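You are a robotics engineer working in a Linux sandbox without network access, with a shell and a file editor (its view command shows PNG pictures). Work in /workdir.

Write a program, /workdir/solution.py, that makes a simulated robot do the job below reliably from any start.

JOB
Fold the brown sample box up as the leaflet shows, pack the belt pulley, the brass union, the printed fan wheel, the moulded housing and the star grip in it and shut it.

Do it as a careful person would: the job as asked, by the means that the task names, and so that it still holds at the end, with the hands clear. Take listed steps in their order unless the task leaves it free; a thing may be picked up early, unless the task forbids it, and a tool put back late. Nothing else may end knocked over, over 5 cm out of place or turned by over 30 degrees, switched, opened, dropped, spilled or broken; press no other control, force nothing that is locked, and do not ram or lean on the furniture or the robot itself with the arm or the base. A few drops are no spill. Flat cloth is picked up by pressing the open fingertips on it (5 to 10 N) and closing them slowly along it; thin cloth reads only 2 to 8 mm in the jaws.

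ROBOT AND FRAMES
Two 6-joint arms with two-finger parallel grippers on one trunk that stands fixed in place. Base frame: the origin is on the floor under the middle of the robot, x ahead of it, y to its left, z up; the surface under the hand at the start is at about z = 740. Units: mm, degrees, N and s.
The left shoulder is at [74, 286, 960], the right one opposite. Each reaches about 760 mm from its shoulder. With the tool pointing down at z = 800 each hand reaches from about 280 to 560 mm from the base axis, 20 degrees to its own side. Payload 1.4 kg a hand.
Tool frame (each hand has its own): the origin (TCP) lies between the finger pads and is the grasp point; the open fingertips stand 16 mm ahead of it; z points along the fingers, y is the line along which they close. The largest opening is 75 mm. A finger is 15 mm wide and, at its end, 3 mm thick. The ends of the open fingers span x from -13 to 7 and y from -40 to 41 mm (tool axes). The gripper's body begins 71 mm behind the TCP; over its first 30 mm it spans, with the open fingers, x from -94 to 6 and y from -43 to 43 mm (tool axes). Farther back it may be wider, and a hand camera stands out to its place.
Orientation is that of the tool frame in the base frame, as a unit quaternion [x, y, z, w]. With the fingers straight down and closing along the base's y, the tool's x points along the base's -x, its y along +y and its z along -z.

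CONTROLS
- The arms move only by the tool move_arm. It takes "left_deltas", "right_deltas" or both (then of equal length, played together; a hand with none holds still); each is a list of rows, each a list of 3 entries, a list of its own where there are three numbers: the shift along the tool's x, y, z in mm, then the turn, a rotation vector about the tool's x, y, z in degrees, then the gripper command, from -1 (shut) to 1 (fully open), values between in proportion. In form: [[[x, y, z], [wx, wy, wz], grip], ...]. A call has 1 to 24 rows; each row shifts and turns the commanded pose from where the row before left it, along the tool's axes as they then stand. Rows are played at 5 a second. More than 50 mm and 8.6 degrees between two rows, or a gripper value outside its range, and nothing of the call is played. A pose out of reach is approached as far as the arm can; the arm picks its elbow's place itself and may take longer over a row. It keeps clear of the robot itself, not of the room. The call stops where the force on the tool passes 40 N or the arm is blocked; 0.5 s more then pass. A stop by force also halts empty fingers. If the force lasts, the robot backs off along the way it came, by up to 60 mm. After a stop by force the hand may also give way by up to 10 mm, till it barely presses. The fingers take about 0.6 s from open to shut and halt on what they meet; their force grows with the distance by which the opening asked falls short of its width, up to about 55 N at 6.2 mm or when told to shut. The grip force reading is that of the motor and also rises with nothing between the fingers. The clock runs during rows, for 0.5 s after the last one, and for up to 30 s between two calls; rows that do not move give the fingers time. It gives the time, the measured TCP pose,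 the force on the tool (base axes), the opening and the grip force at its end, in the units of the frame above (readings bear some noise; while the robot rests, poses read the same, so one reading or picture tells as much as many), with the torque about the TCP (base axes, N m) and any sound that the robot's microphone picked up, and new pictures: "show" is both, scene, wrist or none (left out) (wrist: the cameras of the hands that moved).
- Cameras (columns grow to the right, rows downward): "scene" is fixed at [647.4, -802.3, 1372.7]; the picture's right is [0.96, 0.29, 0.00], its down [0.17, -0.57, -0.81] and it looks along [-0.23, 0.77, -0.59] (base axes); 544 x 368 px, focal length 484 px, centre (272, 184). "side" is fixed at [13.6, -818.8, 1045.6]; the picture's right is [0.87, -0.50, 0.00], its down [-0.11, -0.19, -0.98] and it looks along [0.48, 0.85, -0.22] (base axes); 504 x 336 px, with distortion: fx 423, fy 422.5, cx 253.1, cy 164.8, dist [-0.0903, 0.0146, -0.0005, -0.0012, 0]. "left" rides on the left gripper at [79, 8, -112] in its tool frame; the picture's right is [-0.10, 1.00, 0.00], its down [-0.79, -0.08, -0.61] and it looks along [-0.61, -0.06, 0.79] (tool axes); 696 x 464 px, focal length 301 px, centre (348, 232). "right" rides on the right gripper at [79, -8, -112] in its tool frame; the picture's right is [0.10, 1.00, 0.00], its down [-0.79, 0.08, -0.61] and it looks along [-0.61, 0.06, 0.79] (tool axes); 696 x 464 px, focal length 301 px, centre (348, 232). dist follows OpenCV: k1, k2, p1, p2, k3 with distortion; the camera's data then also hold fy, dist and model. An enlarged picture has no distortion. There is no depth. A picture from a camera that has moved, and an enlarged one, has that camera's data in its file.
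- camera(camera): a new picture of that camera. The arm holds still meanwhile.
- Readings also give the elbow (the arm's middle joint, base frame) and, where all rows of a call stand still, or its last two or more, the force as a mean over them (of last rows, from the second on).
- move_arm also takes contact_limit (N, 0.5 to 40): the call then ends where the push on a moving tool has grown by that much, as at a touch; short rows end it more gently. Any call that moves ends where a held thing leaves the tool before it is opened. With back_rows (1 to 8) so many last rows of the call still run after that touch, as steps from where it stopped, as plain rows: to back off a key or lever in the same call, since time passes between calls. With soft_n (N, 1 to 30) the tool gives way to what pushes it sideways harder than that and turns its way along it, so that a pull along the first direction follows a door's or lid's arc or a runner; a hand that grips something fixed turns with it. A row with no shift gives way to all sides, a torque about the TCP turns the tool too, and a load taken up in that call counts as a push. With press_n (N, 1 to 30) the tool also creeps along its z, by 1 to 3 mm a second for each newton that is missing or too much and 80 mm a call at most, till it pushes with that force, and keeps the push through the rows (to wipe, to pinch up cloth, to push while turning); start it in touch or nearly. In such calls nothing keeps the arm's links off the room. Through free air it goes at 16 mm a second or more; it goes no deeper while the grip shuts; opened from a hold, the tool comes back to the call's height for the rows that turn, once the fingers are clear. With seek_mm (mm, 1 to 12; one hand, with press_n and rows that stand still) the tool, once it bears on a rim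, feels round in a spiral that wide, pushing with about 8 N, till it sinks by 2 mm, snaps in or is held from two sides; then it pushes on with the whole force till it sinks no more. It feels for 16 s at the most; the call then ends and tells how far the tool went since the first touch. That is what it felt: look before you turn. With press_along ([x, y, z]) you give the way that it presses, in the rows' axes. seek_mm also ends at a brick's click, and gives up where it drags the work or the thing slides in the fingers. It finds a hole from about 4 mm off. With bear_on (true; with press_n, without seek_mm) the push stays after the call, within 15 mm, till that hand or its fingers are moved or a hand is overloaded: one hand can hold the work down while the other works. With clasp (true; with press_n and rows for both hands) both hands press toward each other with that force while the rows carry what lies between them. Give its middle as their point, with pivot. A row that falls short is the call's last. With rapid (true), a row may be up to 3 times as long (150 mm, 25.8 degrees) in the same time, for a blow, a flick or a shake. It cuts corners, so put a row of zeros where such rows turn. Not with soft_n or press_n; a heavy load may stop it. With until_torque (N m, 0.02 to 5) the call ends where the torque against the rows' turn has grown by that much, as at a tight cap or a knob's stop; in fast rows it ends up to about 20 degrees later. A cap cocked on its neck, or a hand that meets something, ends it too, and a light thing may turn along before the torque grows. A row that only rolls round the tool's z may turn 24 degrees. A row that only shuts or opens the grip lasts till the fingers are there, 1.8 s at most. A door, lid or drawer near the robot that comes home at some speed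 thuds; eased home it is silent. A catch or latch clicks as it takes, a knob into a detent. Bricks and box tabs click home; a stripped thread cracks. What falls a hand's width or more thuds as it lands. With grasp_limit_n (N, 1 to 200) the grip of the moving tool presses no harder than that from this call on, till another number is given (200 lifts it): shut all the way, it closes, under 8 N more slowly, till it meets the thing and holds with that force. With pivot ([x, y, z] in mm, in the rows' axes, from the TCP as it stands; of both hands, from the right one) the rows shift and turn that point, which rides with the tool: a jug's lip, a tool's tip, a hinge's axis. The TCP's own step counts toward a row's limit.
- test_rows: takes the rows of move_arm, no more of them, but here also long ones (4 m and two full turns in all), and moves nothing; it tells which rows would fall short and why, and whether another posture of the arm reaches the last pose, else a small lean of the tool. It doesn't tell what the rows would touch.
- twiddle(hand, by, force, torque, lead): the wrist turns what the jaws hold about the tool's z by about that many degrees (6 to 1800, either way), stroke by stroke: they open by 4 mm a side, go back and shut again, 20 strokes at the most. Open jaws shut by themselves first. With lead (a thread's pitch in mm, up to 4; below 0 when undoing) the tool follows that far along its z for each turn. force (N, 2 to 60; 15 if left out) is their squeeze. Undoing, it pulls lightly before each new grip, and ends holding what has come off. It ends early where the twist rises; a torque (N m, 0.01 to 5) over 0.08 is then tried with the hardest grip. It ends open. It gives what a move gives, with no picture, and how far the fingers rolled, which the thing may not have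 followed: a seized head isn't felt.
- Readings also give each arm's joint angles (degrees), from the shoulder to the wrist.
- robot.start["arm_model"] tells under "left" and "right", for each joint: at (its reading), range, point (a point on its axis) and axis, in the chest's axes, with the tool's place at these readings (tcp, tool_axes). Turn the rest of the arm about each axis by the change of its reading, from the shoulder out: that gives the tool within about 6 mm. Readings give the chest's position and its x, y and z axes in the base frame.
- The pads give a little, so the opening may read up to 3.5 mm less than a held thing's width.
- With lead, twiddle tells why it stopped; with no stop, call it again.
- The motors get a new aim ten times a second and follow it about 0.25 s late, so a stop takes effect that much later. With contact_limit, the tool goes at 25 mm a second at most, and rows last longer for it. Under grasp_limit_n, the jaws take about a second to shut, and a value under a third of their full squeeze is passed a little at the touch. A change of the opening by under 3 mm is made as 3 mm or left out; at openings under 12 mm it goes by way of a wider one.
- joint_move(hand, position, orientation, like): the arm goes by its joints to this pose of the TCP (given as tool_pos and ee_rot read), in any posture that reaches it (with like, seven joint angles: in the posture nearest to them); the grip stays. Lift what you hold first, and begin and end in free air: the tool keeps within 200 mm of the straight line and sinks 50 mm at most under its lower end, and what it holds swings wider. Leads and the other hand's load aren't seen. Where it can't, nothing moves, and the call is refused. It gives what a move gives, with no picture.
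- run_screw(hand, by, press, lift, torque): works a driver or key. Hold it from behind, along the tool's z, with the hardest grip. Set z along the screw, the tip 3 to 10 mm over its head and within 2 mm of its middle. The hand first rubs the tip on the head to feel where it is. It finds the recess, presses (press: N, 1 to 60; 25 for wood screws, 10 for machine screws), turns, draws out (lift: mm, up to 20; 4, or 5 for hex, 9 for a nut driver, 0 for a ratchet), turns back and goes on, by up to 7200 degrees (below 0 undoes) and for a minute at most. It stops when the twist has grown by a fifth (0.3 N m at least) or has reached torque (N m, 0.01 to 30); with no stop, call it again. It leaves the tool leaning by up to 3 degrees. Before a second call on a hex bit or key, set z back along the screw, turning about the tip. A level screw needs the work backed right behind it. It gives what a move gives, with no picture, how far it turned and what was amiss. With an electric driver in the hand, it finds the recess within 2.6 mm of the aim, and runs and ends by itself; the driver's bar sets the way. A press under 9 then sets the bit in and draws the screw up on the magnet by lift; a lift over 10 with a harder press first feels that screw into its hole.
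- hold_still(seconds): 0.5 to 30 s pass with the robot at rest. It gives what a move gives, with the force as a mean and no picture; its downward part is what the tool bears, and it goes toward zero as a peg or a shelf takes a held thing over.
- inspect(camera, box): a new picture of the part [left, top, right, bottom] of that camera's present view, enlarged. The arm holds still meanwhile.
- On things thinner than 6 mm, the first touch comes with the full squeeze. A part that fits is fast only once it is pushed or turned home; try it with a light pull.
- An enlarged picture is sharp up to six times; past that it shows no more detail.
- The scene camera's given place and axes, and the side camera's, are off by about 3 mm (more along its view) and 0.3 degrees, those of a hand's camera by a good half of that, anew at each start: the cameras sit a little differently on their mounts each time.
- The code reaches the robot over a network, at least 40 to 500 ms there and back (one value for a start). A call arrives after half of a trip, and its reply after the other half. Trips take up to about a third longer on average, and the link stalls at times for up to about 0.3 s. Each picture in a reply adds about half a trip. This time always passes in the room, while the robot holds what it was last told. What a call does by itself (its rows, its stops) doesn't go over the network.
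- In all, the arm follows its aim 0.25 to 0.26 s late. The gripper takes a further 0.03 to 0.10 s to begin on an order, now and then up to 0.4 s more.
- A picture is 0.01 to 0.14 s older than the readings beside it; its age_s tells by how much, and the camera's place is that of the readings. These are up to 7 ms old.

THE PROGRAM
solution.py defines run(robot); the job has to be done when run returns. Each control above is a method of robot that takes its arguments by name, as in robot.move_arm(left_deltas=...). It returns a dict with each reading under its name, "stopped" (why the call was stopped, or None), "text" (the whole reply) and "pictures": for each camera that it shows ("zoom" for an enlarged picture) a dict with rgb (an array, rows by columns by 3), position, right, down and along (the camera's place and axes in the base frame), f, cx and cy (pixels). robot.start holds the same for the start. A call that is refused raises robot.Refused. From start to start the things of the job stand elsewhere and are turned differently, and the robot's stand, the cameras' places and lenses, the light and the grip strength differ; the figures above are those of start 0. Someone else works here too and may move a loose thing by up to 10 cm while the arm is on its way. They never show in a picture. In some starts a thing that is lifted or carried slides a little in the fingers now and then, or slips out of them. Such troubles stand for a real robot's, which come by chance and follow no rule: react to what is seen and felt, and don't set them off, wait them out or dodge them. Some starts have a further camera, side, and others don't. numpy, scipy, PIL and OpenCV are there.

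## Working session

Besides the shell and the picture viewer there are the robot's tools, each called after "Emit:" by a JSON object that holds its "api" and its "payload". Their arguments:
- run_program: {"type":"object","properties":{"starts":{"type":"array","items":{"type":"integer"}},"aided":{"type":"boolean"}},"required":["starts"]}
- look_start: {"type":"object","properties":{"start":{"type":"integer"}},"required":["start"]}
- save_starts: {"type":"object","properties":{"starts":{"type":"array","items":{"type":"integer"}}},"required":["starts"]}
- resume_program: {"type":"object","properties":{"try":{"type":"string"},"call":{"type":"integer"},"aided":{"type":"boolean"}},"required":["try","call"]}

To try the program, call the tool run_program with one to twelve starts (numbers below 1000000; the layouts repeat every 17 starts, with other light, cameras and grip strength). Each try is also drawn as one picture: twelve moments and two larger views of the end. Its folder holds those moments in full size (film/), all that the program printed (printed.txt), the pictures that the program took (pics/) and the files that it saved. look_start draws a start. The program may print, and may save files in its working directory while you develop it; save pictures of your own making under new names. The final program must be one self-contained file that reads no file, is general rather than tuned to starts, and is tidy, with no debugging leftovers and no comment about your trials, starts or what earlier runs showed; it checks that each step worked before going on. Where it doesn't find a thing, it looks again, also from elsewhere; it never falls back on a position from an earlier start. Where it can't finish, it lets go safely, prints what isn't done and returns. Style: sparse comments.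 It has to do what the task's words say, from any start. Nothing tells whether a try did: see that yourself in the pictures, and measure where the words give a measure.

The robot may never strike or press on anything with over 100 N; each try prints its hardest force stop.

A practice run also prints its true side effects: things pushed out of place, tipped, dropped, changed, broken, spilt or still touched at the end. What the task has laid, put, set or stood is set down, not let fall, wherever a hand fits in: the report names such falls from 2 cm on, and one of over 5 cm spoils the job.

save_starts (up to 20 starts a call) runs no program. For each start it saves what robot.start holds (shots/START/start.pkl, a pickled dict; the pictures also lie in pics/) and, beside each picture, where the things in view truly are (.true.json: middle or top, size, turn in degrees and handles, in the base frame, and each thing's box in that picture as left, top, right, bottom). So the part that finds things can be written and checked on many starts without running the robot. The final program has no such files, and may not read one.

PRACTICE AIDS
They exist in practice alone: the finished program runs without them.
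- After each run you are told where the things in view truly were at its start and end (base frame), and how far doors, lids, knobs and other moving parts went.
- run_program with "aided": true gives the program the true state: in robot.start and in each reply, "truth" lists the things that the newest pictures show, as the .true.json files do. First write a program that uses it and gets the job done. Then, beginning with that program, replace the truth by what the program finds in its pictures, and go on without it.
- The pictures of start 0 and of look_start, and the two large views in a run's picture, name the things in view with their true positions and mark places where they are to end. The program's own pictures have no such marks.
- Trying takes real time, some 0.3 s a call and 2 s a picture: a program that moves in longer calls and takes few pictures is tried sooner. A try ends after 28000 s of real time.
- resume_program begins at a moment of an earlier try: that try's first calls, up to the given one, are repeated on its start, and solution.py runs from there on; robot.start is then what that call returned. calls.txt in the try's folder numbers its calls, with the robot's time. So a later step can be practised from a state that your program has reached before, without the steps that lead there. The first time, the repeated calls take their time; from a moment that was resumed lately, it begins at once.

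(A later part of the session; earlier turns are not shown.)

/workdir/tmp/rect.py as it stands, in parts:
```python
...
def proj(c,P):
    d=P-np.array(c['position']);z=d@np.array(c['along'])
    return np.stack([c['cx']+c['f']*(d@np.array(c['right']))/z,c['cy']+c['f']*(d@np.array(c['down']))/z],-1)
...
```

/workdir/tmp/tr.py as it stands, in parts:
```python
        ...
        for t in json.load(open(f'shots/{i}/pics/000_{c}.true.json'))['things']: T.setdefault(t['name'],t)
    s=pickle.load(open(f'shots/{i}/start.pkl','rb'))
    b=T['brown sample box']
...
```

View /workdir/tmp/a.png

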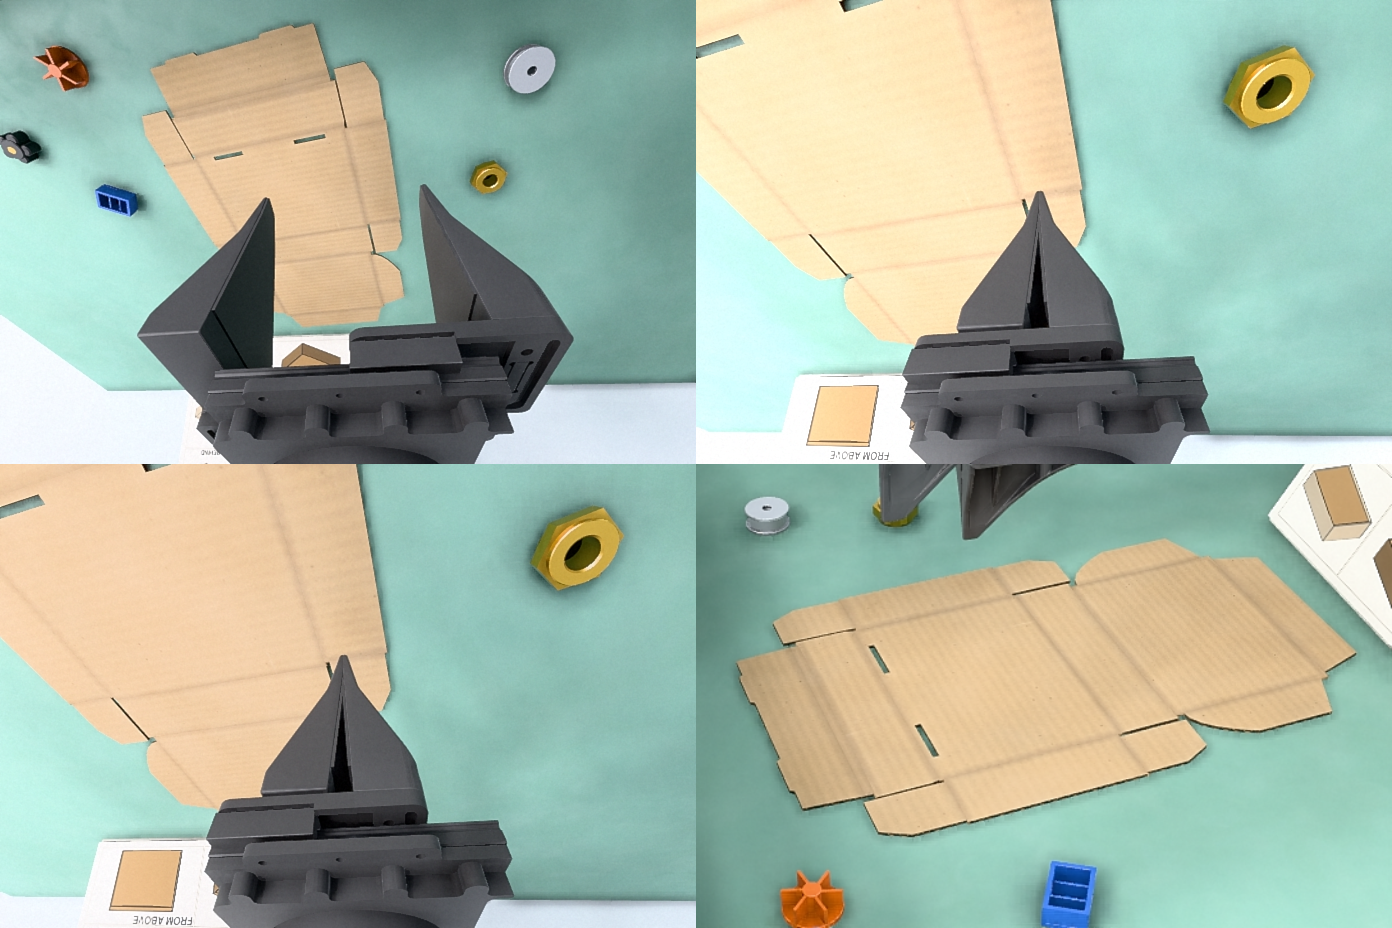

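```bash
cd /workdir; cat > tmp/t2.py <<'E'
import json,pickle,numpy as np,cv2
from scipy.spatial.transform import Rotation as Ro
np.set_printoptions(precision=1,suppress=True,linewidth=200)
def proj(c,P):
    d=P-np.array(c['position']);z=d@np.array(c['along'])
    x=(d@np.array(c['right']))/z;y=(d@np.array(c['down']))/z
    if 'dist' in c:
        k=c['dist'];r=x*x+y*y;g=1+k[0]*r+k[1]*r*r;x,y=x*g,y*g
    m=np.stack([c['cx']+c['f']*x,c['cy']+c['f']*y],-1);m[z<=0]=-1;return m
T=[]
for i in range(17):
    s=pickle.load(open(f'shots/{i}/start.pkl','rb'))
    o=[]
    for k,c in s['pictures'].items():
        t=f"{k}:{c['rgb'].shape[1]}x{c['rgb'].shape[0]} f{c['f']:.0f}"+(' D' if 'dist' in c else '')
        if k in('left','right'):
            R=Ro.from_quat(s[k+'_ee_rot']).as_matrix();t+=f" {R.T@(c['position']-s[k+'_tool_pos'])}"
        o.append(t)
    print(i,*o)
    X,Y=np.meshgrid(np.arange(0,1000,2.5),np.arange(550,-550,-2.5));P=np.stack([X,Y,X*0+740],-1)
    c=s['pictures']['scene'];m=proj(c,P).astype(np.float32)
    im=cv2.remap(c['rgb'],m[...,0],m[...,1],cv2.INTER_LINEAR)[...,::-1].copy()[40:-40,20:340]
    for x in range(100,900,100): cv2.line(im,(int(x/2.5)-20,0),(int(x/2.5)-20,400),(0,0,255) if x==300 else (200,200,200))
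    cv2.line(im,(0,180),(400,180),(200,200,200));cv2.putText(im,str(i),(5,25),0,1,(0,0,255),2);T.append(im)
T.append(T[0]*0)
cv2.imwrite('tmp/a.png',np.vstack([np.hstack(T[r*6:r*6+6]) for r in range(3)]))
E
python3 tmp/t2.py
```

```text
0 scene:544x368 f484 right:696x464 f301 [  78.6   -8.4 -112.3] left:696x464 f301 [  78.6    8.4 -112.1] side:504x336 f423 D
1 scene:544x368 f396 right:696x464 f301 [  79.3   -7.8 -112.5] left:696x464 f301 [  79.6    7.5 -111.9] side:504x336 f423 D
2 scene:544x368 f428 right:696x464 f301 [  78.7   -7.6 -112.7] left:696x464 f301 [  78.6    7.3 -112. ] side:504x336 f423 D
3 scene:544x368 f387 right:696x464 f301 [  79.    -8.1 -112.4] left:696x464 f301 [  78.3    7.3 -112.3] side:504x336 f423 D
4 scene:544x368 f433 right:696x464 f301 [  79.2   -8.  -112.4] left:696x464 f301 [  78.9    6.8 -112.1] side:504x336 f423 D
5 scene:544x368 f482 right:696x464 f301 [  78.4   -8.1 -112.5] left:696x464 f301 [  78.5    8.2 -112.1] side:504x336 f419 D
6 scene:544x368 f452 right:696x464 f301 [  78.7   -7.4 -112.3] left:696x464 f301 [  79.3    8.2 -112.2] side:504x336 f423 D
7 scene:544x368 f506 right:696x464 f301 [  78.5   -7.9 -112.3] left:696x464 f301 [  78.2    8.  -112.1] side:504x336 f388 D
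8 scene:544x368 f470 right:696x464 f301 [  78.8   -7.8 -112.6] left:696x464 f301 [  78.4    7.8 -112.1] side:504x336 f374 D
9 scene:544x368 f506 right:696x464 f301 [  79.1   -8.1 -112.3] left:696x464 f301 [  79.3    7.3 -112.3] side:504x336 f423 D
10 scene:544x368 f488 right:696x464 f301 [  78.7   -7.6 -112. ] left:696x464 f301 [  78.5    8.5 -111.9] side:504x336 f403 D
11 scene:544x368 f506 right:696x464 f301 [  79.2   -7.3 -112.1] left:696x464 f301 [  79.7    8.2 -112.1] side:504x336 f423 D
12 scene:544x368 f503 right:696x464 f301 [  79.2   -8.1 -112.2] left:696x464 f301 [  78.3    7.5 -112.3] side:504x336 f423 D
13 scene:544x368 f400 right:696x464 f301 [  78.7   -8.2 -112.4] left:696x464 f301 [  78.4    7.7 -112.4] side:504x336 f402 D
14 scene:544x368 f377 right:696x464 f301 [  79.1   -8.1 -112.3] left:696x464 f301 [  78.6    7.1 -111.9] side:504x336 f419 D
15 scene:544x368 f506 right:696x464 f301 [  78.8   -7.4 -112.2] left:696x464 f301 [  78.5    8.3 -112. ] side:504x336 f423 D
16 scene:544x368 f506 right:696x464 f301 [  78.7   -7.7 -112.5] left:696x464 f301 [  79.3    8.4 -112.1] side:504x336 f423 D
```

View /workdir/tmp/a.png

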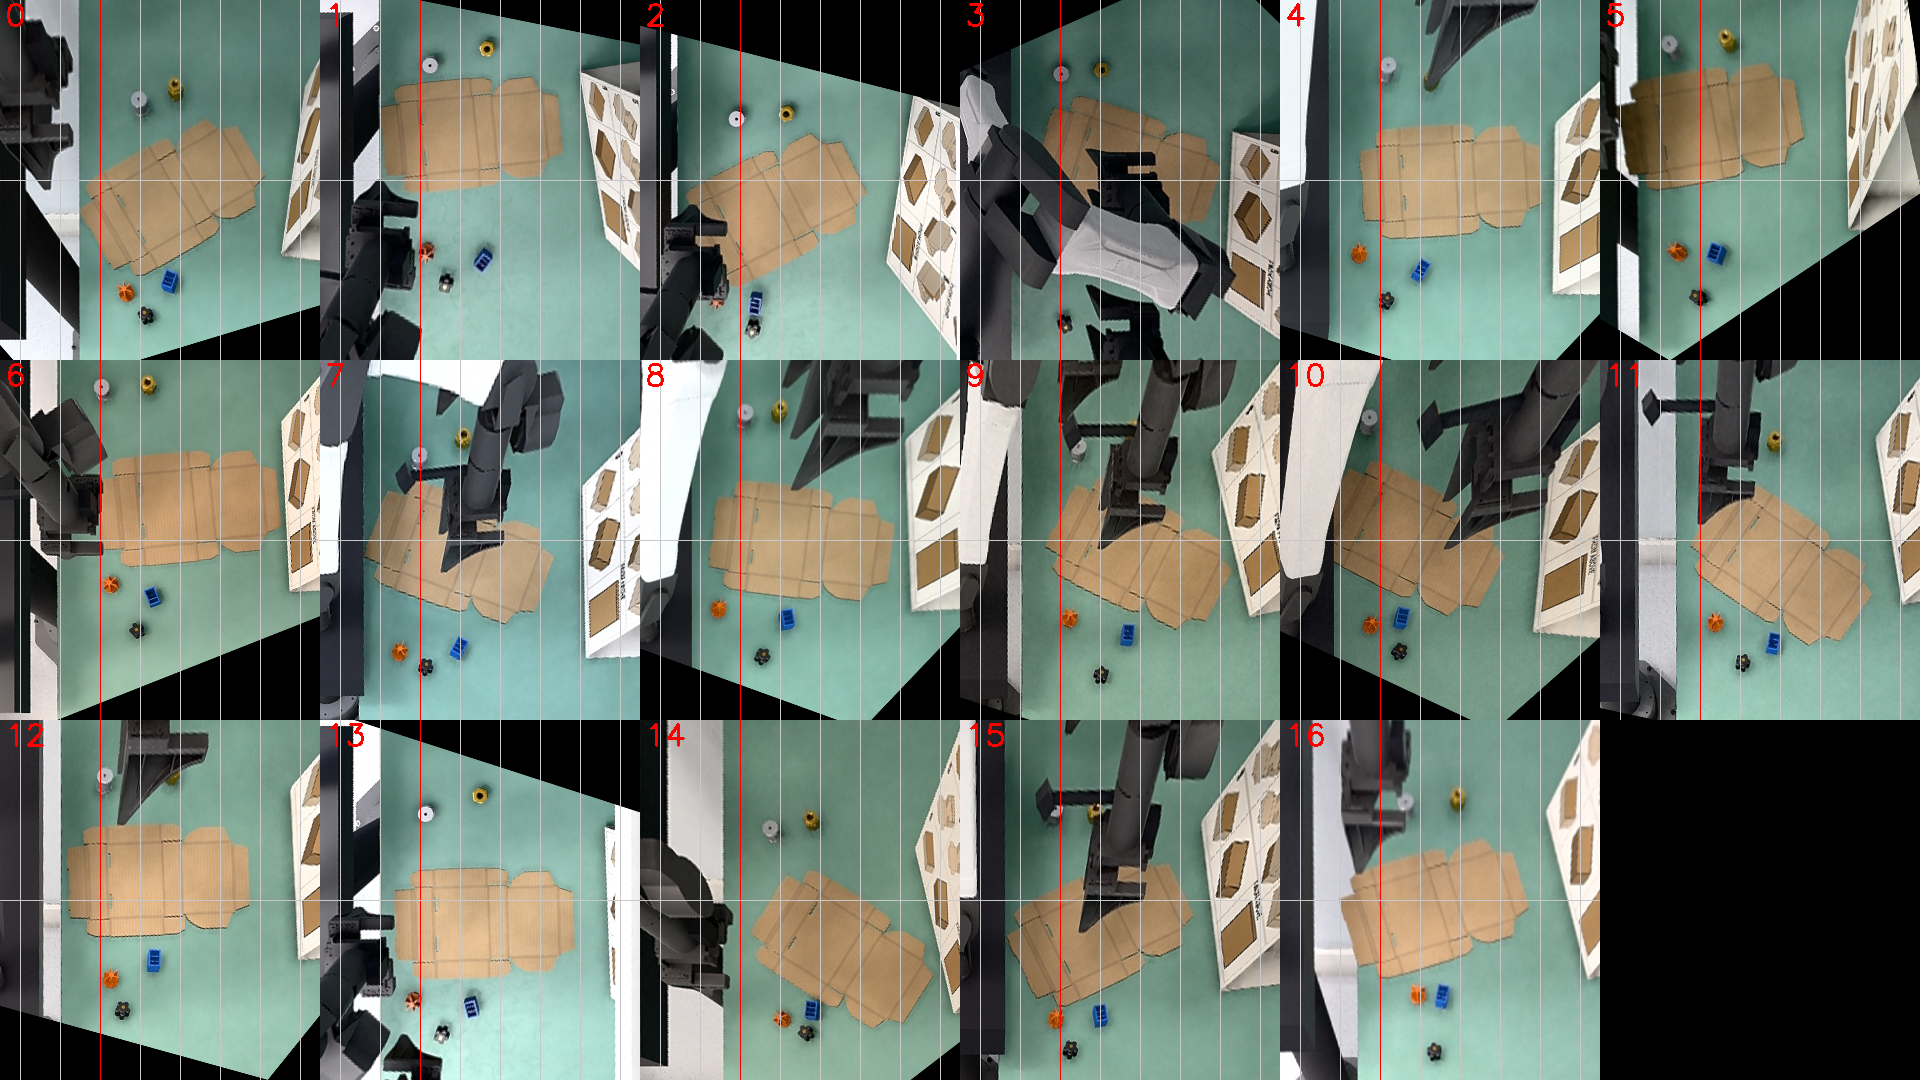

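```bash
mkdir -p /workdir/dev; cd /workdir; cat > dev/base.py <<'E'
import numpy as np, cv2, time
from scipy.spatial.transform import Rotation as Ro
np.set_printoptions(precision=1,suppress=True,linewidth=200)
A=np.array
def T(R=None,p=(0,0,0)):
    M=np.eye(4)
    if R is not None: M[:3,:3]=R
    M[:3,3]=p
    return M
def rot(axis,deg):
    if isinstance(axis,str): axis=np.eye(3)['xyz'.index(axis)]
    a=A(axis,float)
    return Ro.from_rotvec(a/np.linalg.norm(a)*np.radians(deg)).as_matrix()
def inv(M): return T(M[:3,:3].T,-M[:3,:3].T@M[:3,3])
def app(M,P): return A(P,float)@M[:3,:3].T+M[:3,3]
def rv(R): return np.degrees(Ro.from_matrix(R[:3,:3]).as_rotvec())
def unit(v):
    v=A(v,float);return v/np.linalg.norm(v)
def about(axis,deg,p):
    R=rot(axis,deg);return T(R,A(p,float)-R@A(p,float))
def ik(side,M):
    s=1 if side=='left' else -1
    R=M[:3,:3];z=R[:,2];W=app(M,[-44,0,-166.3])-[60,300*s,960]
    az=np.arctan2(W[1],W[0]);r=A([np.cos(az),np.sin(az),0]);n=A([-r[1],r[0],0])
    th=np.arctan2(z@r,z[2])%(2*np.pi);lat=np.arcsin(np.clip(z@n,-1,1))
    a=np.hypot(W[0],W[1])-20-74*np.sin(th);b=W[2]-74*np.cos(th);d=np.hypot(a,b)
    c=(d*d-264**2-252.2**2)/(2*264*252.2);e=np.arccos(np.clip(c,-1,1))
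    q2=np.arctan2(a,b)-np.arctan2(252.2*np.sin(e),264+252.2*np.cos(e))
    x0=r*np.cos(th)-A([0,0,1])*np.sin(th)
    q6=np.arctan2(np.cross(x0,R[:,0])@z,x0@R[:,0])
    q3=np.degrees(e)+13.76;q2=np.degrees(q2)
    return A([-s*np.degrees(az),q2,q3,np.degrees(th)-q2-q3,90+s*np.degrees(lat),-s*np.degrees(q6)]),516.2-d
def cam_pose(c): return T(np.stack([c['right'],c['down'],c['along']],1),c['position'])
def project(c,Pc):
    x=Pc[...,0]/Pc[...,2];y=Pc[...,1]/Pc[...,2]
    if 'dist' in c:
        k=c['dist'];r=x*x+y*y;g=1+k[0]*r+k[1]*r*r+k[4]*r**3
        x,y=x*g+2*k[2]*x*y+k[3]*(r+2*x*x),y*g+k[2]*(r+2*y*y)+2*k[3]*x*y
    return np.stack([c['cx']+c['f']*x,c['cy']+c.get('fy',c['f'])*y],-1)-.5
HALF=[(-163.9,0),(-163.9,32),(-166.9,34),(-166.9,65.5),(-163.9,67.5),(-163.9,85.1),(-115,87.8),(-115,92.5),None,(-124.6,94.5),(-124.6,125),(-104,134.5),(-66.3,134.5),(-66.3,136.5),(66.3,136.5),(66.3,134.5),(100,134.5),(119.1,125),(119.1,94.5),None,(121,87.8),(126,98),(135,108),(147,118),(162,125.3),(223,125.3),(235,87.8),(243,87.8),(243,82.5),(280.5,72),(280.5,0)]
def outline(step=4):
    P=[];N=[];I=[]
    for s in (1,-1):
        for i,(a,b) in enumerate(zip(HALF,HALF[1:])):
            if a is None or b is None: continue
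            a=A(a);b=A(b);L=np.linalg.norm(b-a)
            if L<9: continue
            d=(b-a)/L
            for t in np.linspace(2.5,L-2.5,max(2,int(L/step))):
                p=a+d*t;P.append([p[0],s*p[1],0]);N.append([-d[1],s*d[0],0]);I.append(i)
    return A(P),A(N),A(I)
def chroma(rgb):
    f=cv2.GaussianBlur(rgb.astype(np.float32),(0,0),.6)
    return (f[...,0]-f[...,1]),f.sum(-1)/3
def sample(im,m): return cv2.remap(im,m[...,0].astype(np.float32),m[...,1].astype(np.float32),cv2.INTER_LINEAR,borderMode=cv2.BORDER_CONSTANT,borderValue=np.nan)
def fit_flat(c,X,ranges=(25,12,6,4,3,3)):
    """X: box in camera"""
    P0,N,I=outline();ch,lum=chroma(c['rgb']);g=ch/(lum+10)
    for rg in ranges:
        eye=inv(X)[:3,3];P=P0.copy();P[:,2]=np.where(((eye-P0)*N).sum(1)>0,0,2.8)
        Pc=app(X,P);m=project(c,Pc);tg=project(c,app(X,P+np.cross(N,[0,0,1])))-m
        n=np.stack([tg[:,1],-tg[:,0]],1);n/=np.linalg.norm(n,axis=1)[:,None]
        n*=np.sign(((project(c,app(X,P+N))-m)*n).sum(1))[:,None]
        ts=np.arange(-rg-3,rg+3.1,.5);S=m[:,None]+n[:,None]*ts[None,:,None];v=sample(g,S);w=sample(ch,S)
        ins=v[:,:-12];out=v[:,12:];dd=w[:,4:-8]-w[:,8:-4]
        sc=np.where((ins>.07)&(out<-.1),dd,-1);sc=np.nan_to_num(sc,nan=-1);k=sc.argmax(1);ok=(sc.max(1)>5)&(Pc[:,2]>20)
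        ar=np.arange(len(k));wi=w[ar,k];wo=w[ar,k+12];win=np.stack([w[ar,k+j] for j in range(13)],1)
        fr=np.clip((win-wo[:,None])/(wi-wo+1e-6)[:,None],0,1);off=ts[k]+.5*(fr.sum(1)-.5)
        q=m+n*off[:,None]
        for it in range(4):
            r=((project(c,app(X,P))-q)*n).sum(1)[ok];J=[]
            for j in range(6):
                d=np.zeros(6);d[j]=.01;X2=X@T(Ro.from_rotvec(d[3:]/100).as_matrix(),d[:3]);J.append((((project(c,app(X2,P))-q)*n).sum(1)[ok]-r)/.01)
            J=A(J).T;s=max(.4,np.median(abs(r))*1.5);W=1/(1+(r/s)**2)
            d=-np.linalg.solve(J.T@(J*W[:,None])+1e-3*np.eye(6),J.T@(W*r));X=X@T(Ro.from_rotvec(d[3:]/100).as_matrix(),d[:3])
    scale=((project(c,app(X,P+N))-m)*n).sum(1)
    return X,dict(n=ok.sum(),med=np.median(abs(r)),res=-r/scale[ok],I=I[ok],P=P[ok],m=m[ok],scale=scale[ok])
def truth_box(tr):
    b=[t for t in tr if t['name']=='brown sample box'][0]
    return T(rot('z',b['yaw']+90),[b['centre'][0],b['centre'][1],b['foot_top_z'][0]])
E
cat > tmp/t3.py <<'E'
import sys;sys.path.insert(0,'dev')
from base import *
import pickle,json
Rs={}
for i in range(17):
    s=pickle.load(open(f'shots/{i}/start.pkl','rb'));B=truth_box(json.load(open(f'shots/{i}/pics/000_scene.true.json'))['things'])
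    o=''
    for k in('left','right'):
        c=s['pictures'][k];C=cam_pose(c);M=T(Ro.from_quat(s[k+'_ee_rot']).as_matrix(),s[k+'_tool_pos'])
        if i==0: print(ik(k,M),s[k+'_joint angles'])
        X,d=fit_flat(c,inv(C)@B,(30,25,20,12,6,4,3,3));Mt=B@inv(X)@inv(C)@M;E=inv(M)@Mt
        o+=f" | {k} n{d['n']} {d['med']:.2f} dp{E[:3,3]} dr{rv(E)}"
        if d['med']<.5 and d['n']>100:
            for j,r in zip(d['I'],d['res']): Rs.setdefault(j,[]).append(r)
    print(i,o)
for j in sorted(Rs): print(j,HALF[j],HALF[j+1],len(Rs[j]),round(np.median(Rs[j]),2),round(np.std(Rs[j]),2))
E
python3 tmp/t3.py
```

```text
(array([45.4, 19.9, 87. , 72.7, 90.2, 45.3]), np.float64(101.87522404091658)) [45.5, 19.8, 0.0, 87.1, 72.7, 90.3, 45.4]
(array([ 12.9,   9.1, 100.8,  70.1,  89.7,  12.9]), np.float64(141.71733044211652)) [12.8, 9.1, 0.0, 100.8, 70.1, 89.6, 12.8]
0  | left n281 0.15 dp[-2.2  3.6  6.1] dr[-1.7  0.1  2. ] | right n275 0.14 dp[ 3.   2.  -0.8] dr[-0.7 -2.5  0.3]
1  | left n227 0.12 dp[ 0.7 -2.4  2.6] dr[ 0.8 -4.5  3.2] | right n290 0.16 dp[2.3 5.1 4.7] dr[ 1.  -3.2  1.3]
2  | left n249 0.12 dp[-0.8  1.   3.1] dr[-3.3 -2.2 -1.2] | right n167 0.17 dp[1.8 0.2 1.2] dr[ 1.  -0.1  1.8]
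3  | left n284 0.15 dp[1.5 0.5 0.6] dr[-0.4 -1.6 -1.6] | right n280 0.12 dp[ 0.8 -3.2  1.7] dr[0.1 1.7 0.5]
4  | left n284 0.15 dp[ 5.5 -0.5 -2.4] dr[ 2.9 -0.3  3.9] | right n280 0.13 dp[1.9 3.2 3.7] dr[ 1.  -1.5  1.2]
5  | left n184 0.15 dp[ 1.   4.6 -2.4] dr[-0.1  4.4 -3.1] | right n150 0.13 dp[-1.  -9.5 -2.3] dr[ 1.   3.8 -0.3]
6  | left n174 0.23 dp[-1.3 -0.2  0.1] dr[ 0.9 -1.2 -0.4] | right n260 0.18 dp[ 8.1  8.1 -0. ] dr[-2.4 -1.4  1.5]
7  | left n224 0.19 dp[  5.3 -11.7   3.1] dr[ 4.6 -2.4 -1.8] | right n203 0.11 dp[ 1.8 -2.2 -1.7] dr[ 2.7 -0.4 -2.5]
8  | left n276 0.14 dp[1.8 6.3 0.4] dr[0.3 2.8 3.8] | right n287 0.10 dp[-2.5 -4.1  3. ] dr[ 1.5  1.7 -0.6]
9  | left n240 0.12 dp[2.7 3.9 1.2] dr[-0.3 -0.4 -1.2] | right n279 0.09 dp[-1.8 -4.2  0.3] dr[1.8 1.6 1.5]
10  | left n216 0.18 dp[ 4.6 -2.7 -0.8] dr[ 1.8  0.6 -7.2] | right n200 0.13 dp[ 2.4  7.7 -0.9] dr[-2.  -6.2 -3.1]
11  | left n252 0.10 dp[-6.4 18.6  3.5] dr[-3.1  3.8 -0.9] | right n273 0.15 dp[1.6 1.  2.5] dr[-0.6  0.5  3.4]
12  | left n292 0.13 dp[3.1 2.3 1.6] dr[-0.8  1.5 -1.5] | right n288 0.16 dp[5.1 1.2 0.5] dr[-0.1 -0.4  0.3]
13  | left n276 0.14 dp[-1.5  5.1 -0.6] dr[-2.1  0.3 -0.3] | right n246 0.18 dp[3.1 1.5 0.8] dr[ 0.  -0.5  2.7]
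14  | left n226 0.10 dp[ 7.6 -2.3 -4.4] dr[ 1.9  1.  -0.2] | right n282 0.10 dp[-2.2  1.1  1. ] dr[-0.5 -2.2  4. ]
15  | left n275 0.11 dp[-1.8 -1.9 -0.6] dr[-2.9 -3.2  3.5] | right n0 nan dp[ 0.  0. -0.] dr[ 0. -0.  0.]
16  | left n148 0.13 dp[ 0.7 -3.1  0.1] dr[1.1 1.9 0.8] | right n220 0.13 dp[ 5.3  1.4 -1.8] dr[-1.3 -1.   4.5]
0 (-163.9, 0) (-163.9, 32) 329 0.04 0.09
2 (-166.9, 34) (-166.9, 65.5) 288 0.03 0.19
4 (-163.9, 67.5) (-163.9, 85.1) 168 0.08 0.29
5 (-163.9, 85.1) (-115, 87.8) 546 0.77 0.37
9 (-124.6, 94.5) (-124.6, 125) 327 -0.11 0.28
10 (-124.6, 125) (-104, 134.5) 232 -0.24 0.26
11 (-104, 134.5) (-66.3, 134.5) 482 -0.02 0.18
13 (-66.3, 136.5) (66.3, 136.5) 1907 0.02 0.15
15 (66.3, 134.5) (100, 134.5) 459 0.26 0.34
16 (100, 134.5) (119.1, 125) 272 -0.2 0.49
17 (119.1, 125) (119.1, 94.5) 322 -0.24 0.53
20 (121, 87.8) (126, 98) 35 -0.47 0.69
21 (126, 98) (135, 108) 143 0.31 0.66
22 (135, 108) (147, 118) 154 -0.46 0.62
23 (147, 118) (162, 125.3) 203 -1.19 0.36
24 (162, 125.3) (223, 125.3) 678 -0.86 0.42
25 (223, 125.3) (235, 87.8) 357 0.67 1.04
28 (243, 82.5) (280.5, 72) 394 -0.18 1.32
29 (280.5, 72) (280.5, 0) 792 0.04 0.48
numpy/_core/fromnumeric.py:3860: RuntimeWarning: Mean of empty slice.
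  return _methods._mean(a, axis=axis, dtype=dtype,
numpy/_core/_methods.py:144: RuntimeWarning: invalid value encountered in scalar divide
  ret = ret.dtype.type(ret / rcount)
```

```bash
cd /workdir; cat > dev/rig.py <<'E'
SIDES=('left','right')
def blend(M0,M1,t,pt=(0,0,0)):
    R=M0[:3,:3]@Ro.from_rotvec(Ro.from_matrix(M0[:3,:3].T@M1[:3,:3]).as_rotvec()*t).as_matrix()
    return T(R,app(M0,pt)*(1-t)+app(M1,pt)*t-R@A(pt,float))
def frame(z,x):
    z=unit(z);x=A(x,float);x=unit(x-z*(x@z));return np.stack([x,np.cross(z,x),z],1)
class Rig:
    def __init__(s,robot):
        s.robot=robot;s.r=robot.start;s.cmd={k:s.read(k) for k in SIDES};s.grip={k:float(np.clip(s.r[k+'_width']/37.5-1,-1,1)) for k in SIDES}
        s.n=0
    def read(s,k): return T(Ro.from_quat(s.r[k+'_ee_rot']).as_matrix(),s.r[k+'_tool_pos'])
    def force(s,k): return A(s.r.get(k+'_mean force',s.r[k+'_ft_force']))
    def play(s,paths,grips={},**kw):
        n=max(len(p) for p in paths.values())
        for i in range(0,n,24):
            a={}
            for k,p in paths.items():
                rows=[];M=s.cmd[k]
                for j in range(i,min(n,i+24)):
                    N=p[min(j,len(p)-1)];D=inv(M)@N;M=N
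                    g=grips.get(k,s.grip[k]);g=g[min(j,len(g)-1)] if isinstance(g,list) else g
                    rows.append([D[:3,3].tolist(),rv(D).tolist(),float(g)])
                a[k+'_deltas']=rows;s.cmd[k]=M;s.grip[k]=g
            k2=dict(kw)
            if i+24<n: k2.pop('show',None)
            s.r=s.robot.move_arm(**a,**k2);s.n+=1
            if s.r['stopped']:
                print('STOP',s.n,s.r['stopped'][:200])
                for k in paths: s.cmd[k]=s.read(k)
                return False
        return True
    def go(s,goals,grips={},step=25,turn=7,rest=0,**kw):
        goals={k:(v if isinstance(v,list) else [v]) for k,v in goals.items()}
        m=max(len(v) for v in goals.values());paths={k:[] for k in goals};cur={k:s.cmd[k] for k in goals}
        for j in range(m):
            nx={k:v[min(j,len(v)-1)] for k,v in goals.items()}
            n=max(1,*[int(np.ceil(max(np.linalg.norm(nx[k][:3,3]-cur[k][:3,3])/step,np.linalg.norm(rv(inv(cur[k])@nx[k]))/turn))) for k in goals])
            for k in goals: paths[k]+=[blend(cur[k],nx[k],(i+1)/n) for i in range(n)]
            cur=nx
        for k in goals: paths[k]+=[cur[k]]*rest
        return s.play(paths,grips,**kw)
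    def pic(s,cam,box=None):
        s.n+=1
        r=s.robot.camera(camera=cam) if box is None else s.robot.inspect(camera=cam,box=[int(x) for x in box])
        s.truth=r.get('truth');return r['pictures'][cam if box is None else 'zoom']
    def zoom(s,cam,P,size):
        c=s.robot.start['pictures'][cam];Pc=app(inv(cam_pose(c)),P);m=project(c,Pc);h=size/2*c['f']/Pc[2];H,W=c['rgb'].shape[:2]
        return s.pic(cam,[max(0,m[0]-h*W/H),max(0,m[1]-h),min(W,m[0]+h*W/H),min(H,m[1]+h)])
E
cat > dev/mk.sh <<'E'
#!/bin/bash
cd /workdir; cat "$@" > solution.py; python3 -c "import ast;ast.parse(open('solution.py').read())"
E
chmod +x dev/mk.sh
cat > dev/e1.py <<'E'
import pickle
def run(robot):
    g=Rig(robot);B=truth_box(robot.start['truth']);out=[]
    g.go({'left':T(frame([0,0,-1],[-1,0,0]),[330,330,980])})
    c=robot.start['pictures']['side'];p=A([380,-200,980.]);d=p-c['position'];d[2]=0;d=unit(d);n=A([-d[1],d[0],0])
    for x,gr in((n,1),(n,-1),(-d,-1),(-d,1)):
        g.go({'right':T(frame([0,0,-1],x),p)},{'right':gr},rest=2)
        h=g.pic('right');M=g.read('right')
        z1=g.zoom('side',app(M,[-30,0,-35]),150);z2=g.zoom('side',app(M,[-30,0,-120]),380)
        out.append((M,h,z1,z2))
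    pickle.dump((B,out),open('geo.pkl','wb'))
    data=[];rng=np.random.default_rng(0)
    g.go({'right':T(frame([0,0,-1],[-1,0,0]),[330,-330,980])})
    for i in range(26):
        while 1:
            R=rot('z',rng.uniform(-120,40))@rot('y',rng.uniform(-50,5))@rot('x',rng.uniform(-20,20))@frame([0,0,-1],[-1,0,0])@rot('z',rng.uniform(-80,80))
            M=T(R,[rng.uniform(300,470),rng.uniform(-60,140),rng.uniform(800,900)]);q,m=ik('left',M)
            if m>25 and abs(q[3])<80 and abs(q[5])<105 and 25<q[4]<155 and app(M,[-94,0,-70])[2]>790 and app(M,[100,0,-112])[2]>810 and app(M,[100,0,-112])[0]>200 and (i==0 or np.linalg.norm(rv(inv(M)@g.cmd['left']))<100): break
        g.go({'left':M},step=35,rest=1,show='wrist')
        data.append((g.cmd['left'],g.read('left'),g.r['left_joint angles'],g.r['pictures']['left']))
    pickle.dump((B,data),open('cal.pkl','wb'))
E
dev/mk.sh dev/base.py dev/rig.py dev/e1.py
```

```text
(no output)
```

Emit:
{"api": "run_program", "payload": {"starts": [0], "aided": true}}

```text
start 0: the program ran to its end; ended at 84 s after 44 calls; force stops 0; side effects: none; picture: runs/004_start0/film.png
truly, at the start (base frame, mm): brown sample box middle [437.0, -69.0, 741.0], turned -60.0 degrees; belt pulley middle [407.0, 176.0, 748.0], turned -90.0 degrees; brown sample box inside top [439.0, -69.0, 743.0], turned -60.0 degrees; brass union middle [494.0, 211.0, 749.0], turned 12.0 degrees; printed fan wheel middle [370.0, -285.0, 749.0], turned -102.0 degrees; moulded housing middle [478.0, -262.0, 748.0], turned 70.0 degrees; star grip middle [419.0, -346.0, 749.0], turned -110.0 degrees; brown sample box left front ear middle [299.0, -17.0, 741.0], turned to -0.0 degrees (shut 90.0, open 0.0); brown sample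 box inner wall middle [313.0, -140.0, 741.0], turned to 0.0 degrees (shut 90.0, open 0.0); brown sample box right front ear middle [412.0, -215.0, 741.0], turned to -0.0 degrees (shut 90.0, open 0.0); brown sample box wall top middle [335.0, -128.0, 741.0], turned to -0.0 degrees (shut 90.0, open 0.0); brown sample box left side middle [380.0, 30.0, 741.0], turned to 0.0 degrees (shut 90.0, open 0.0); brown sample box front wall middle [357.0, -115.0, 741.0], turned to -0.0 degrees (shut 90.0, open 0.0); brown sample box right side middle [494.0, -169.0, 741.0], turned to 0.0 degrees (shut 90.0, open 0.0); brown sample box left back ear middle [460.0, 75.0, 741.0], turned to 0.0 degrees (shut 90.0, open 0.0); brown sample box back wall middle [517.0, -24.0, 741.0], turned to -0.0 degrees (shut 90.0, open 0.0)
truly, at the end (base frame, mm): brown sample box middle [437.0, -69.0, 741.0], turned -60.0 degrees; belt pulley middle [407.0, 176.0, 748.0], turned -90.0 degrees; brown sample box inside top [439.0, -69.0, 743.0], turned -60.0 degrees; brass union middle [494.0, 211.0, 749.0], turned 12.0 degrees; printed fan wheel middle [370.0, -285.0, 749.0], turned -102.0 degrees; moulded housing middle [478.0, -262.0, 748.0], turned 70.0 degrees; star grip middle [419.0, -346.0, 749.0], turned -110.0 degrees; brown sample box left side middle [380.0, 30.0, 741.0], turned to 0.0 degrees (shut 90.0, open 0.0); brown sample box left back ear middle [460.0, 75.0, 741.0], turned to 0.0 degrees (shut 90.0, open 0.0); brown sample box back wall middle [517.0, -24.0, 741.0], turned to -0.0 degrees (shut 90.0, open 0.0); brown sample box left lid wing middle [543.0, 111.0, 741.0], turned to 0.0 degrees (shut 90.0, open 0.0); brown sample box left front ear middle [299.0, -17.0, 741.0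], turned to -0.0 degrees (shut 90.0, open 0.0); brown sample box front wall middle [357.0, -115.0, 741.0], turned to -0.0 degrees (shut 90.0, open 0.0); brown sample box lid middle [592.0, 19.0, 741.0], turned to 0.0 degrees (shut 90.0, open 0.0); brown sample box wall top middle [335.0, -128.0, 741.0], turned to -0.0 degrees (shut 90.0, open 0.0); brown sample box inner wall middle [313.0, -140.0, 741.0], turned to 0.0 degrees (shut 90.0, open 0.0)
truly, parts that move: brown sample box left front ear turns from 90 (shut) to 0 (open) degrees: -0 at the start, -0 to -0 on the way, -0 at the end; brown sample box inner wall turns from 90 (shut) to 0 (open) degrees: 0 at the start, 0 to 0 on the way, 0 at the end; brown sample box right front ear turns from 90 (shut) to 0 (open) degrees: -0 at the start, -0 to -0 on the way, -0 at the end; brown sample box wall top turns from 90 (shut) to 0 (open) degrees: -0 at the start, -0 to -0 on the way, -0 at the end; brown sample box left side turns from 90 (shut) to 0 (open) degrees: 0 at the start, 0 to 0 on the way, 0 at the end; brown sample box front wall turns from 90 (shut) to 0 (open) degrees: -0 at the start, -0 to -0 on the way, -0 at the end; brown sample box right side turns from 90 (shut) to 0 (open) degrees: 0 at the start, 0 to 0 on the way, 0 at the end; brown sample box left back ear turns from 90 (shut) to 0 (open) degrees: 0 at the start, 0 to 0 on the way, 0 at the end
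```

```bash
cd /workdir; ls runs/004*; cat runs/004*/printed.txt | head
```

```text
cal.pkl
calls.txt
film
film.png
geo.pkl
pics
printed.txt
solution.py
```

```bash
cd /workdir; cat > tmp/t4.py <<'E'
import sys;sys.path.insert(0,'dev')
from base import *
import pickle
B,out=pickle.load(open('runs/004_start0/geo.pkl','rb'))
ims=[];ims2=[]
for i,(M,h,z1,z2) in enumerate(out):
    C=cam_pose(h);X,d=fit_flat(h,inv(C)@B,(30,25,20,12,6,4,3,3));Mt=B@inv(X)@inv(C)@M;print(d['n'],d['med'],(inv(M)@Mt)[:3,3],rv(inv(M)@Mt))
    for z,s,rx,rz,L,st in((z1,3.6,(-100,30),(-110,25),ims,10),(z2,1.5,(-160,150),(-290,30),ims2,50)):
        if i>=2: rx=(-65,65) if z is z1 else (-155,155)
        a,b=np.meshgrid(np.arange(*rx,1/s),np.arange(*rz,1/s))
        P=np.stack([a,a*0,b] if i<2 else [a*0,a,b],-1)
        m=project(z,app(inv(cam_pose(z))@Mt,P));im=cv2.remap(z['rgb'],m[...,0].astype('f'),m[...,1].astype('f'),cv2.INTER_CUBIC)[...,::-1]
        im=(255*(im/255)**.6).astype(np.uint8).copy()
        for u in range(-300,300,st):
            for w in range(-300,300,st):
                cv2.circle(im,(int((u-rx[0])*s),int((w-rz[0])*s)),2 if u%50==0 and w%50==0 else 1,(0,0,255) if u==0 or w==0 else (255,100,0),-1)
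        L.append(cv2.resize(im,(468,486)))
cv2.imwrite('tmp/a.png',np.vstack([np.hstack(ims),np.hstack(ims2)]))
B,data=pickle.load(open('runs/004_start0/cal.pkl','rb'))
res=[]
for cmd,M,q,h in data:
    C=cam_pose(h);X,d=fit_flat(h,inv(C)@B,(30,25,20,12,6,4,3,3));Mt=B@inv(X)@inv(C)@M
    print(A(q)[[0,1,3,4,5,6]],d['n'],round(d['med'],2),'trk',(inv(cmd)@M)[:3,3],rv(inv(cmd)@M),'err',(inv(M)@Mt)[:3,3],rv(inv(M)@Mt));res.append((M,Mt,q,d['n']))
pickle.dump(res,open('tmp/res.pkl','wb'))
E
python3 tmp/t4.py
```

```text
235 0.1572845464592077 [ 4.9  2.6 -2.9] [-1.4 -1.7  0.2]
241 0.1740291459721623 [ 4.3  2.3 -2.8] [-1.4 -1.7  0.2]
256 0.1475747090749684 [ 0.   3.9 -1.3] [ 1.4 -1.9  0.5]
252 0.11519045538568753 [ 0.7  3.  -0.2] [ 1.3 -2.1  0.4]
[ 11.2  19.6 123.9   3.1  67.7  71.2] 168 0.18 trk [ 0.2 -2.8  0. ] [ 0.3 -0.   0.2] err [-2.9  5.3  2.7] [-1.1 -0.1  1.7]
[ 55.3  33.6 107.5  24.6 130.   46.1] 187 0.14 trk [-1.   0.1 -1.3] [ 0.3  0.3 -0.7] err [1.4 5.7 5.7] [-2.   0.3  3.2]
[ 48.7  17.6 133.6  -2.3  98.4 -42. ] 216 0.12 trk [-1.6  0.6  1.2] [-0.4  0.1 -0.2] err [5.1 2.6 5.2] [0.3 2.  3.2]
[ 49.8  31.1 102.5  33.7  91.4   2. ] 215 0.15 trk [-0.6  0.2 -1.7] [-0.1 -0.3  0.1] err [1.7 6.9 5.5] [-1.4  1.8  2.6]
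[37.  47.2 79.6 49.  78.7 60.2] 92 0.06 trk [-0.3 -1.8 -1.4] [ 0.  -0.5  0.5] err [-4.4  6.9  8.7] [-0.7 -0.3  2.2]
[ 35.5  36.7 101.8   9.6 101.2  55.3] 163 0.12 trk [ 2.6 -1.2  2.1] [-0.2  0.5 -0.1] err [-1.3  7.5  6.8] [-1.4  0.4  3.1]
[33.7 41.3 70.8 66.7 88.  31.8] 201 0.09 trk [-1.9  1.6 -2.9] [-0.2 -0.6 -0.1] err [-2.8  5.3  3.9] [-1.5  0.5  2.1]
[20.  35.3 93.9 47.  92.3 84.9] 96 0.13 trk [1.2 1.1 1.1] [-0.2  0.3  0.2] err [-3.   3.1  9.2] [-0.4 -1.1  2.2]
[ 34.1  28.9 114.9  11.  107.3  74.2] 159 0.28 trk [-0.4  0.6  1.3] [-0.2  0.1 -0.2] err [-2.6  6.4  4. ] [-1.8 -0.2  2.5]
[ 50.6  41.4  78.   29.2 130.7  36.9] 144 0.12 trk [-2.1  0.6 -1.1] [ 0.3  0.1 -0.6] err [1.7 9.9 7.3] [-0.9  0.4  3.9]
[ 40.1  12.2 123.   11.5 113.9  83.3] 168 0.19 trk [1.  0.5 0.7] [-0.  -0.3  0.5] err [-0.7  5.3  3.5] [-1.7 -0.5  3.2]
[ 30.4  20.5 123.   18.7 103.6  55.5] 133 0.27 trk [-1.5 -0.1 -0.9] [ 0.  -0.1  0.1] err [2.  6.3 1.9] [-1.4  0.2  2.4]
[42.3 52.3 60.9 47.1 99.  26.6] 183 0.18 trk [-3.4  2.  -0.8] [-0.2 -0.7 -0.5] err [-0.2  9.9  6.9] [-1.6  1.   2.6]
[ 57.9  26.4  99.3  33.9 111.4 -37. ] 204 0.12 trk [ 0.3 -0.6  1.5] [ 0.5  0.1 -0.4] err [3.7 2.6 7.7] [0.  2.5 3.2]
[ 55.7  37.2  77.2  53.4 109.9  -6.1] 238 0.1 trk [-0.9  1.6 -2.3] [-0.3 -0.4  0.2] err [0.9 3.6 6.8] [-1.   2.1  3.1]
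[ 37.5  51.6  69.4  63.4 111.7 -17.6] 100 0.25 trk [-2.   2.2 -4.5] [-0.  -0.7 -0.2] err [0.4 5.3 6.2] [-0.3  1.2  2. ]
[ 27.8  21.6 107.2  39.   81.2 -14.5] 244 0.19 trk [-0.1 -0.1  0.8] [-0.2  0.6  0.2] err [2.8 2.9 3.5] [-0.7  1.4  2.1]
[ 53.7  24.3 104.   31.2  91.3 -78.4] 139 0.08 trk [ 0.7 -0.5 -1.2] [ 0.  -0.1 -0.2] err [ 4.7 -0.3  7.2] [1.5 1.9 2.4]
[ 39.8  22.5  99.2  55.1  57.1 -91.7] 115 0.12 trk [-1.4 -0.2 -1.1] [-0.   0.1  0.2] err [2.2 0.5 5.4] [0.9 1.7 1.7]
[ 61.1  52.6  69.9  60.2 100.  -49.6] 96 0.1 trk [-0.2  0.  -2.3] [-0.4 -0.5  0.1] err [5.9 7.9 6.8] [1.3 2.6 2.3]
[45.7 35.1 90.1 45.9 90.7  3.9] 256 0.14 trk [-0.1  0.6  1.9] [-0.4  0.3  0.2] err [0.7 6.4 5.3] [-1.3  1.7  2.4]
[ 15.8  23.6 135.3 -20.5  74.3  66.5] 170 0.29 trk [ 0.6 -2.2 -1.1] [-0.1  0.1  0.3] err [-0.4  6.2  3.8] [-1.2 -0.2  2.2]
[ 35.3  44.9  76.7  48.6 105.5  -0.3] 185 0.17 trk [-0.7  0.9 -1.8] [ 0.5 -0.1 -0.2] err [0.9 6.6 5.1] [-0.8  1.5  2.4]
[ 26.   22.9  98.2  50.5  69.  -96.2] 207 0.11 trk [ 1.4 -2.1  2. ] [ 0.7  0.3 -0.3] err [0.5 0.6 2.7] [1.3 1.2 2. ]
[ 40.3  18.6 116.9  -0.9 108.3  -1.6] 164 0.13 trk [-0.7  1.6 -2.4] [0.1 0.2 0.1] err [4.7 7.7 5.1] [-0.6  1.3  3.4]
[ 41.   27.9 100.4  31.6 117.3  89.2] 172 0.17 trk [-2.1  0.1 -1.6] [-0.  -0.3  0.2] err [-1.3  4.2  3.7] [-1.6 -0.7  3.1]
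```

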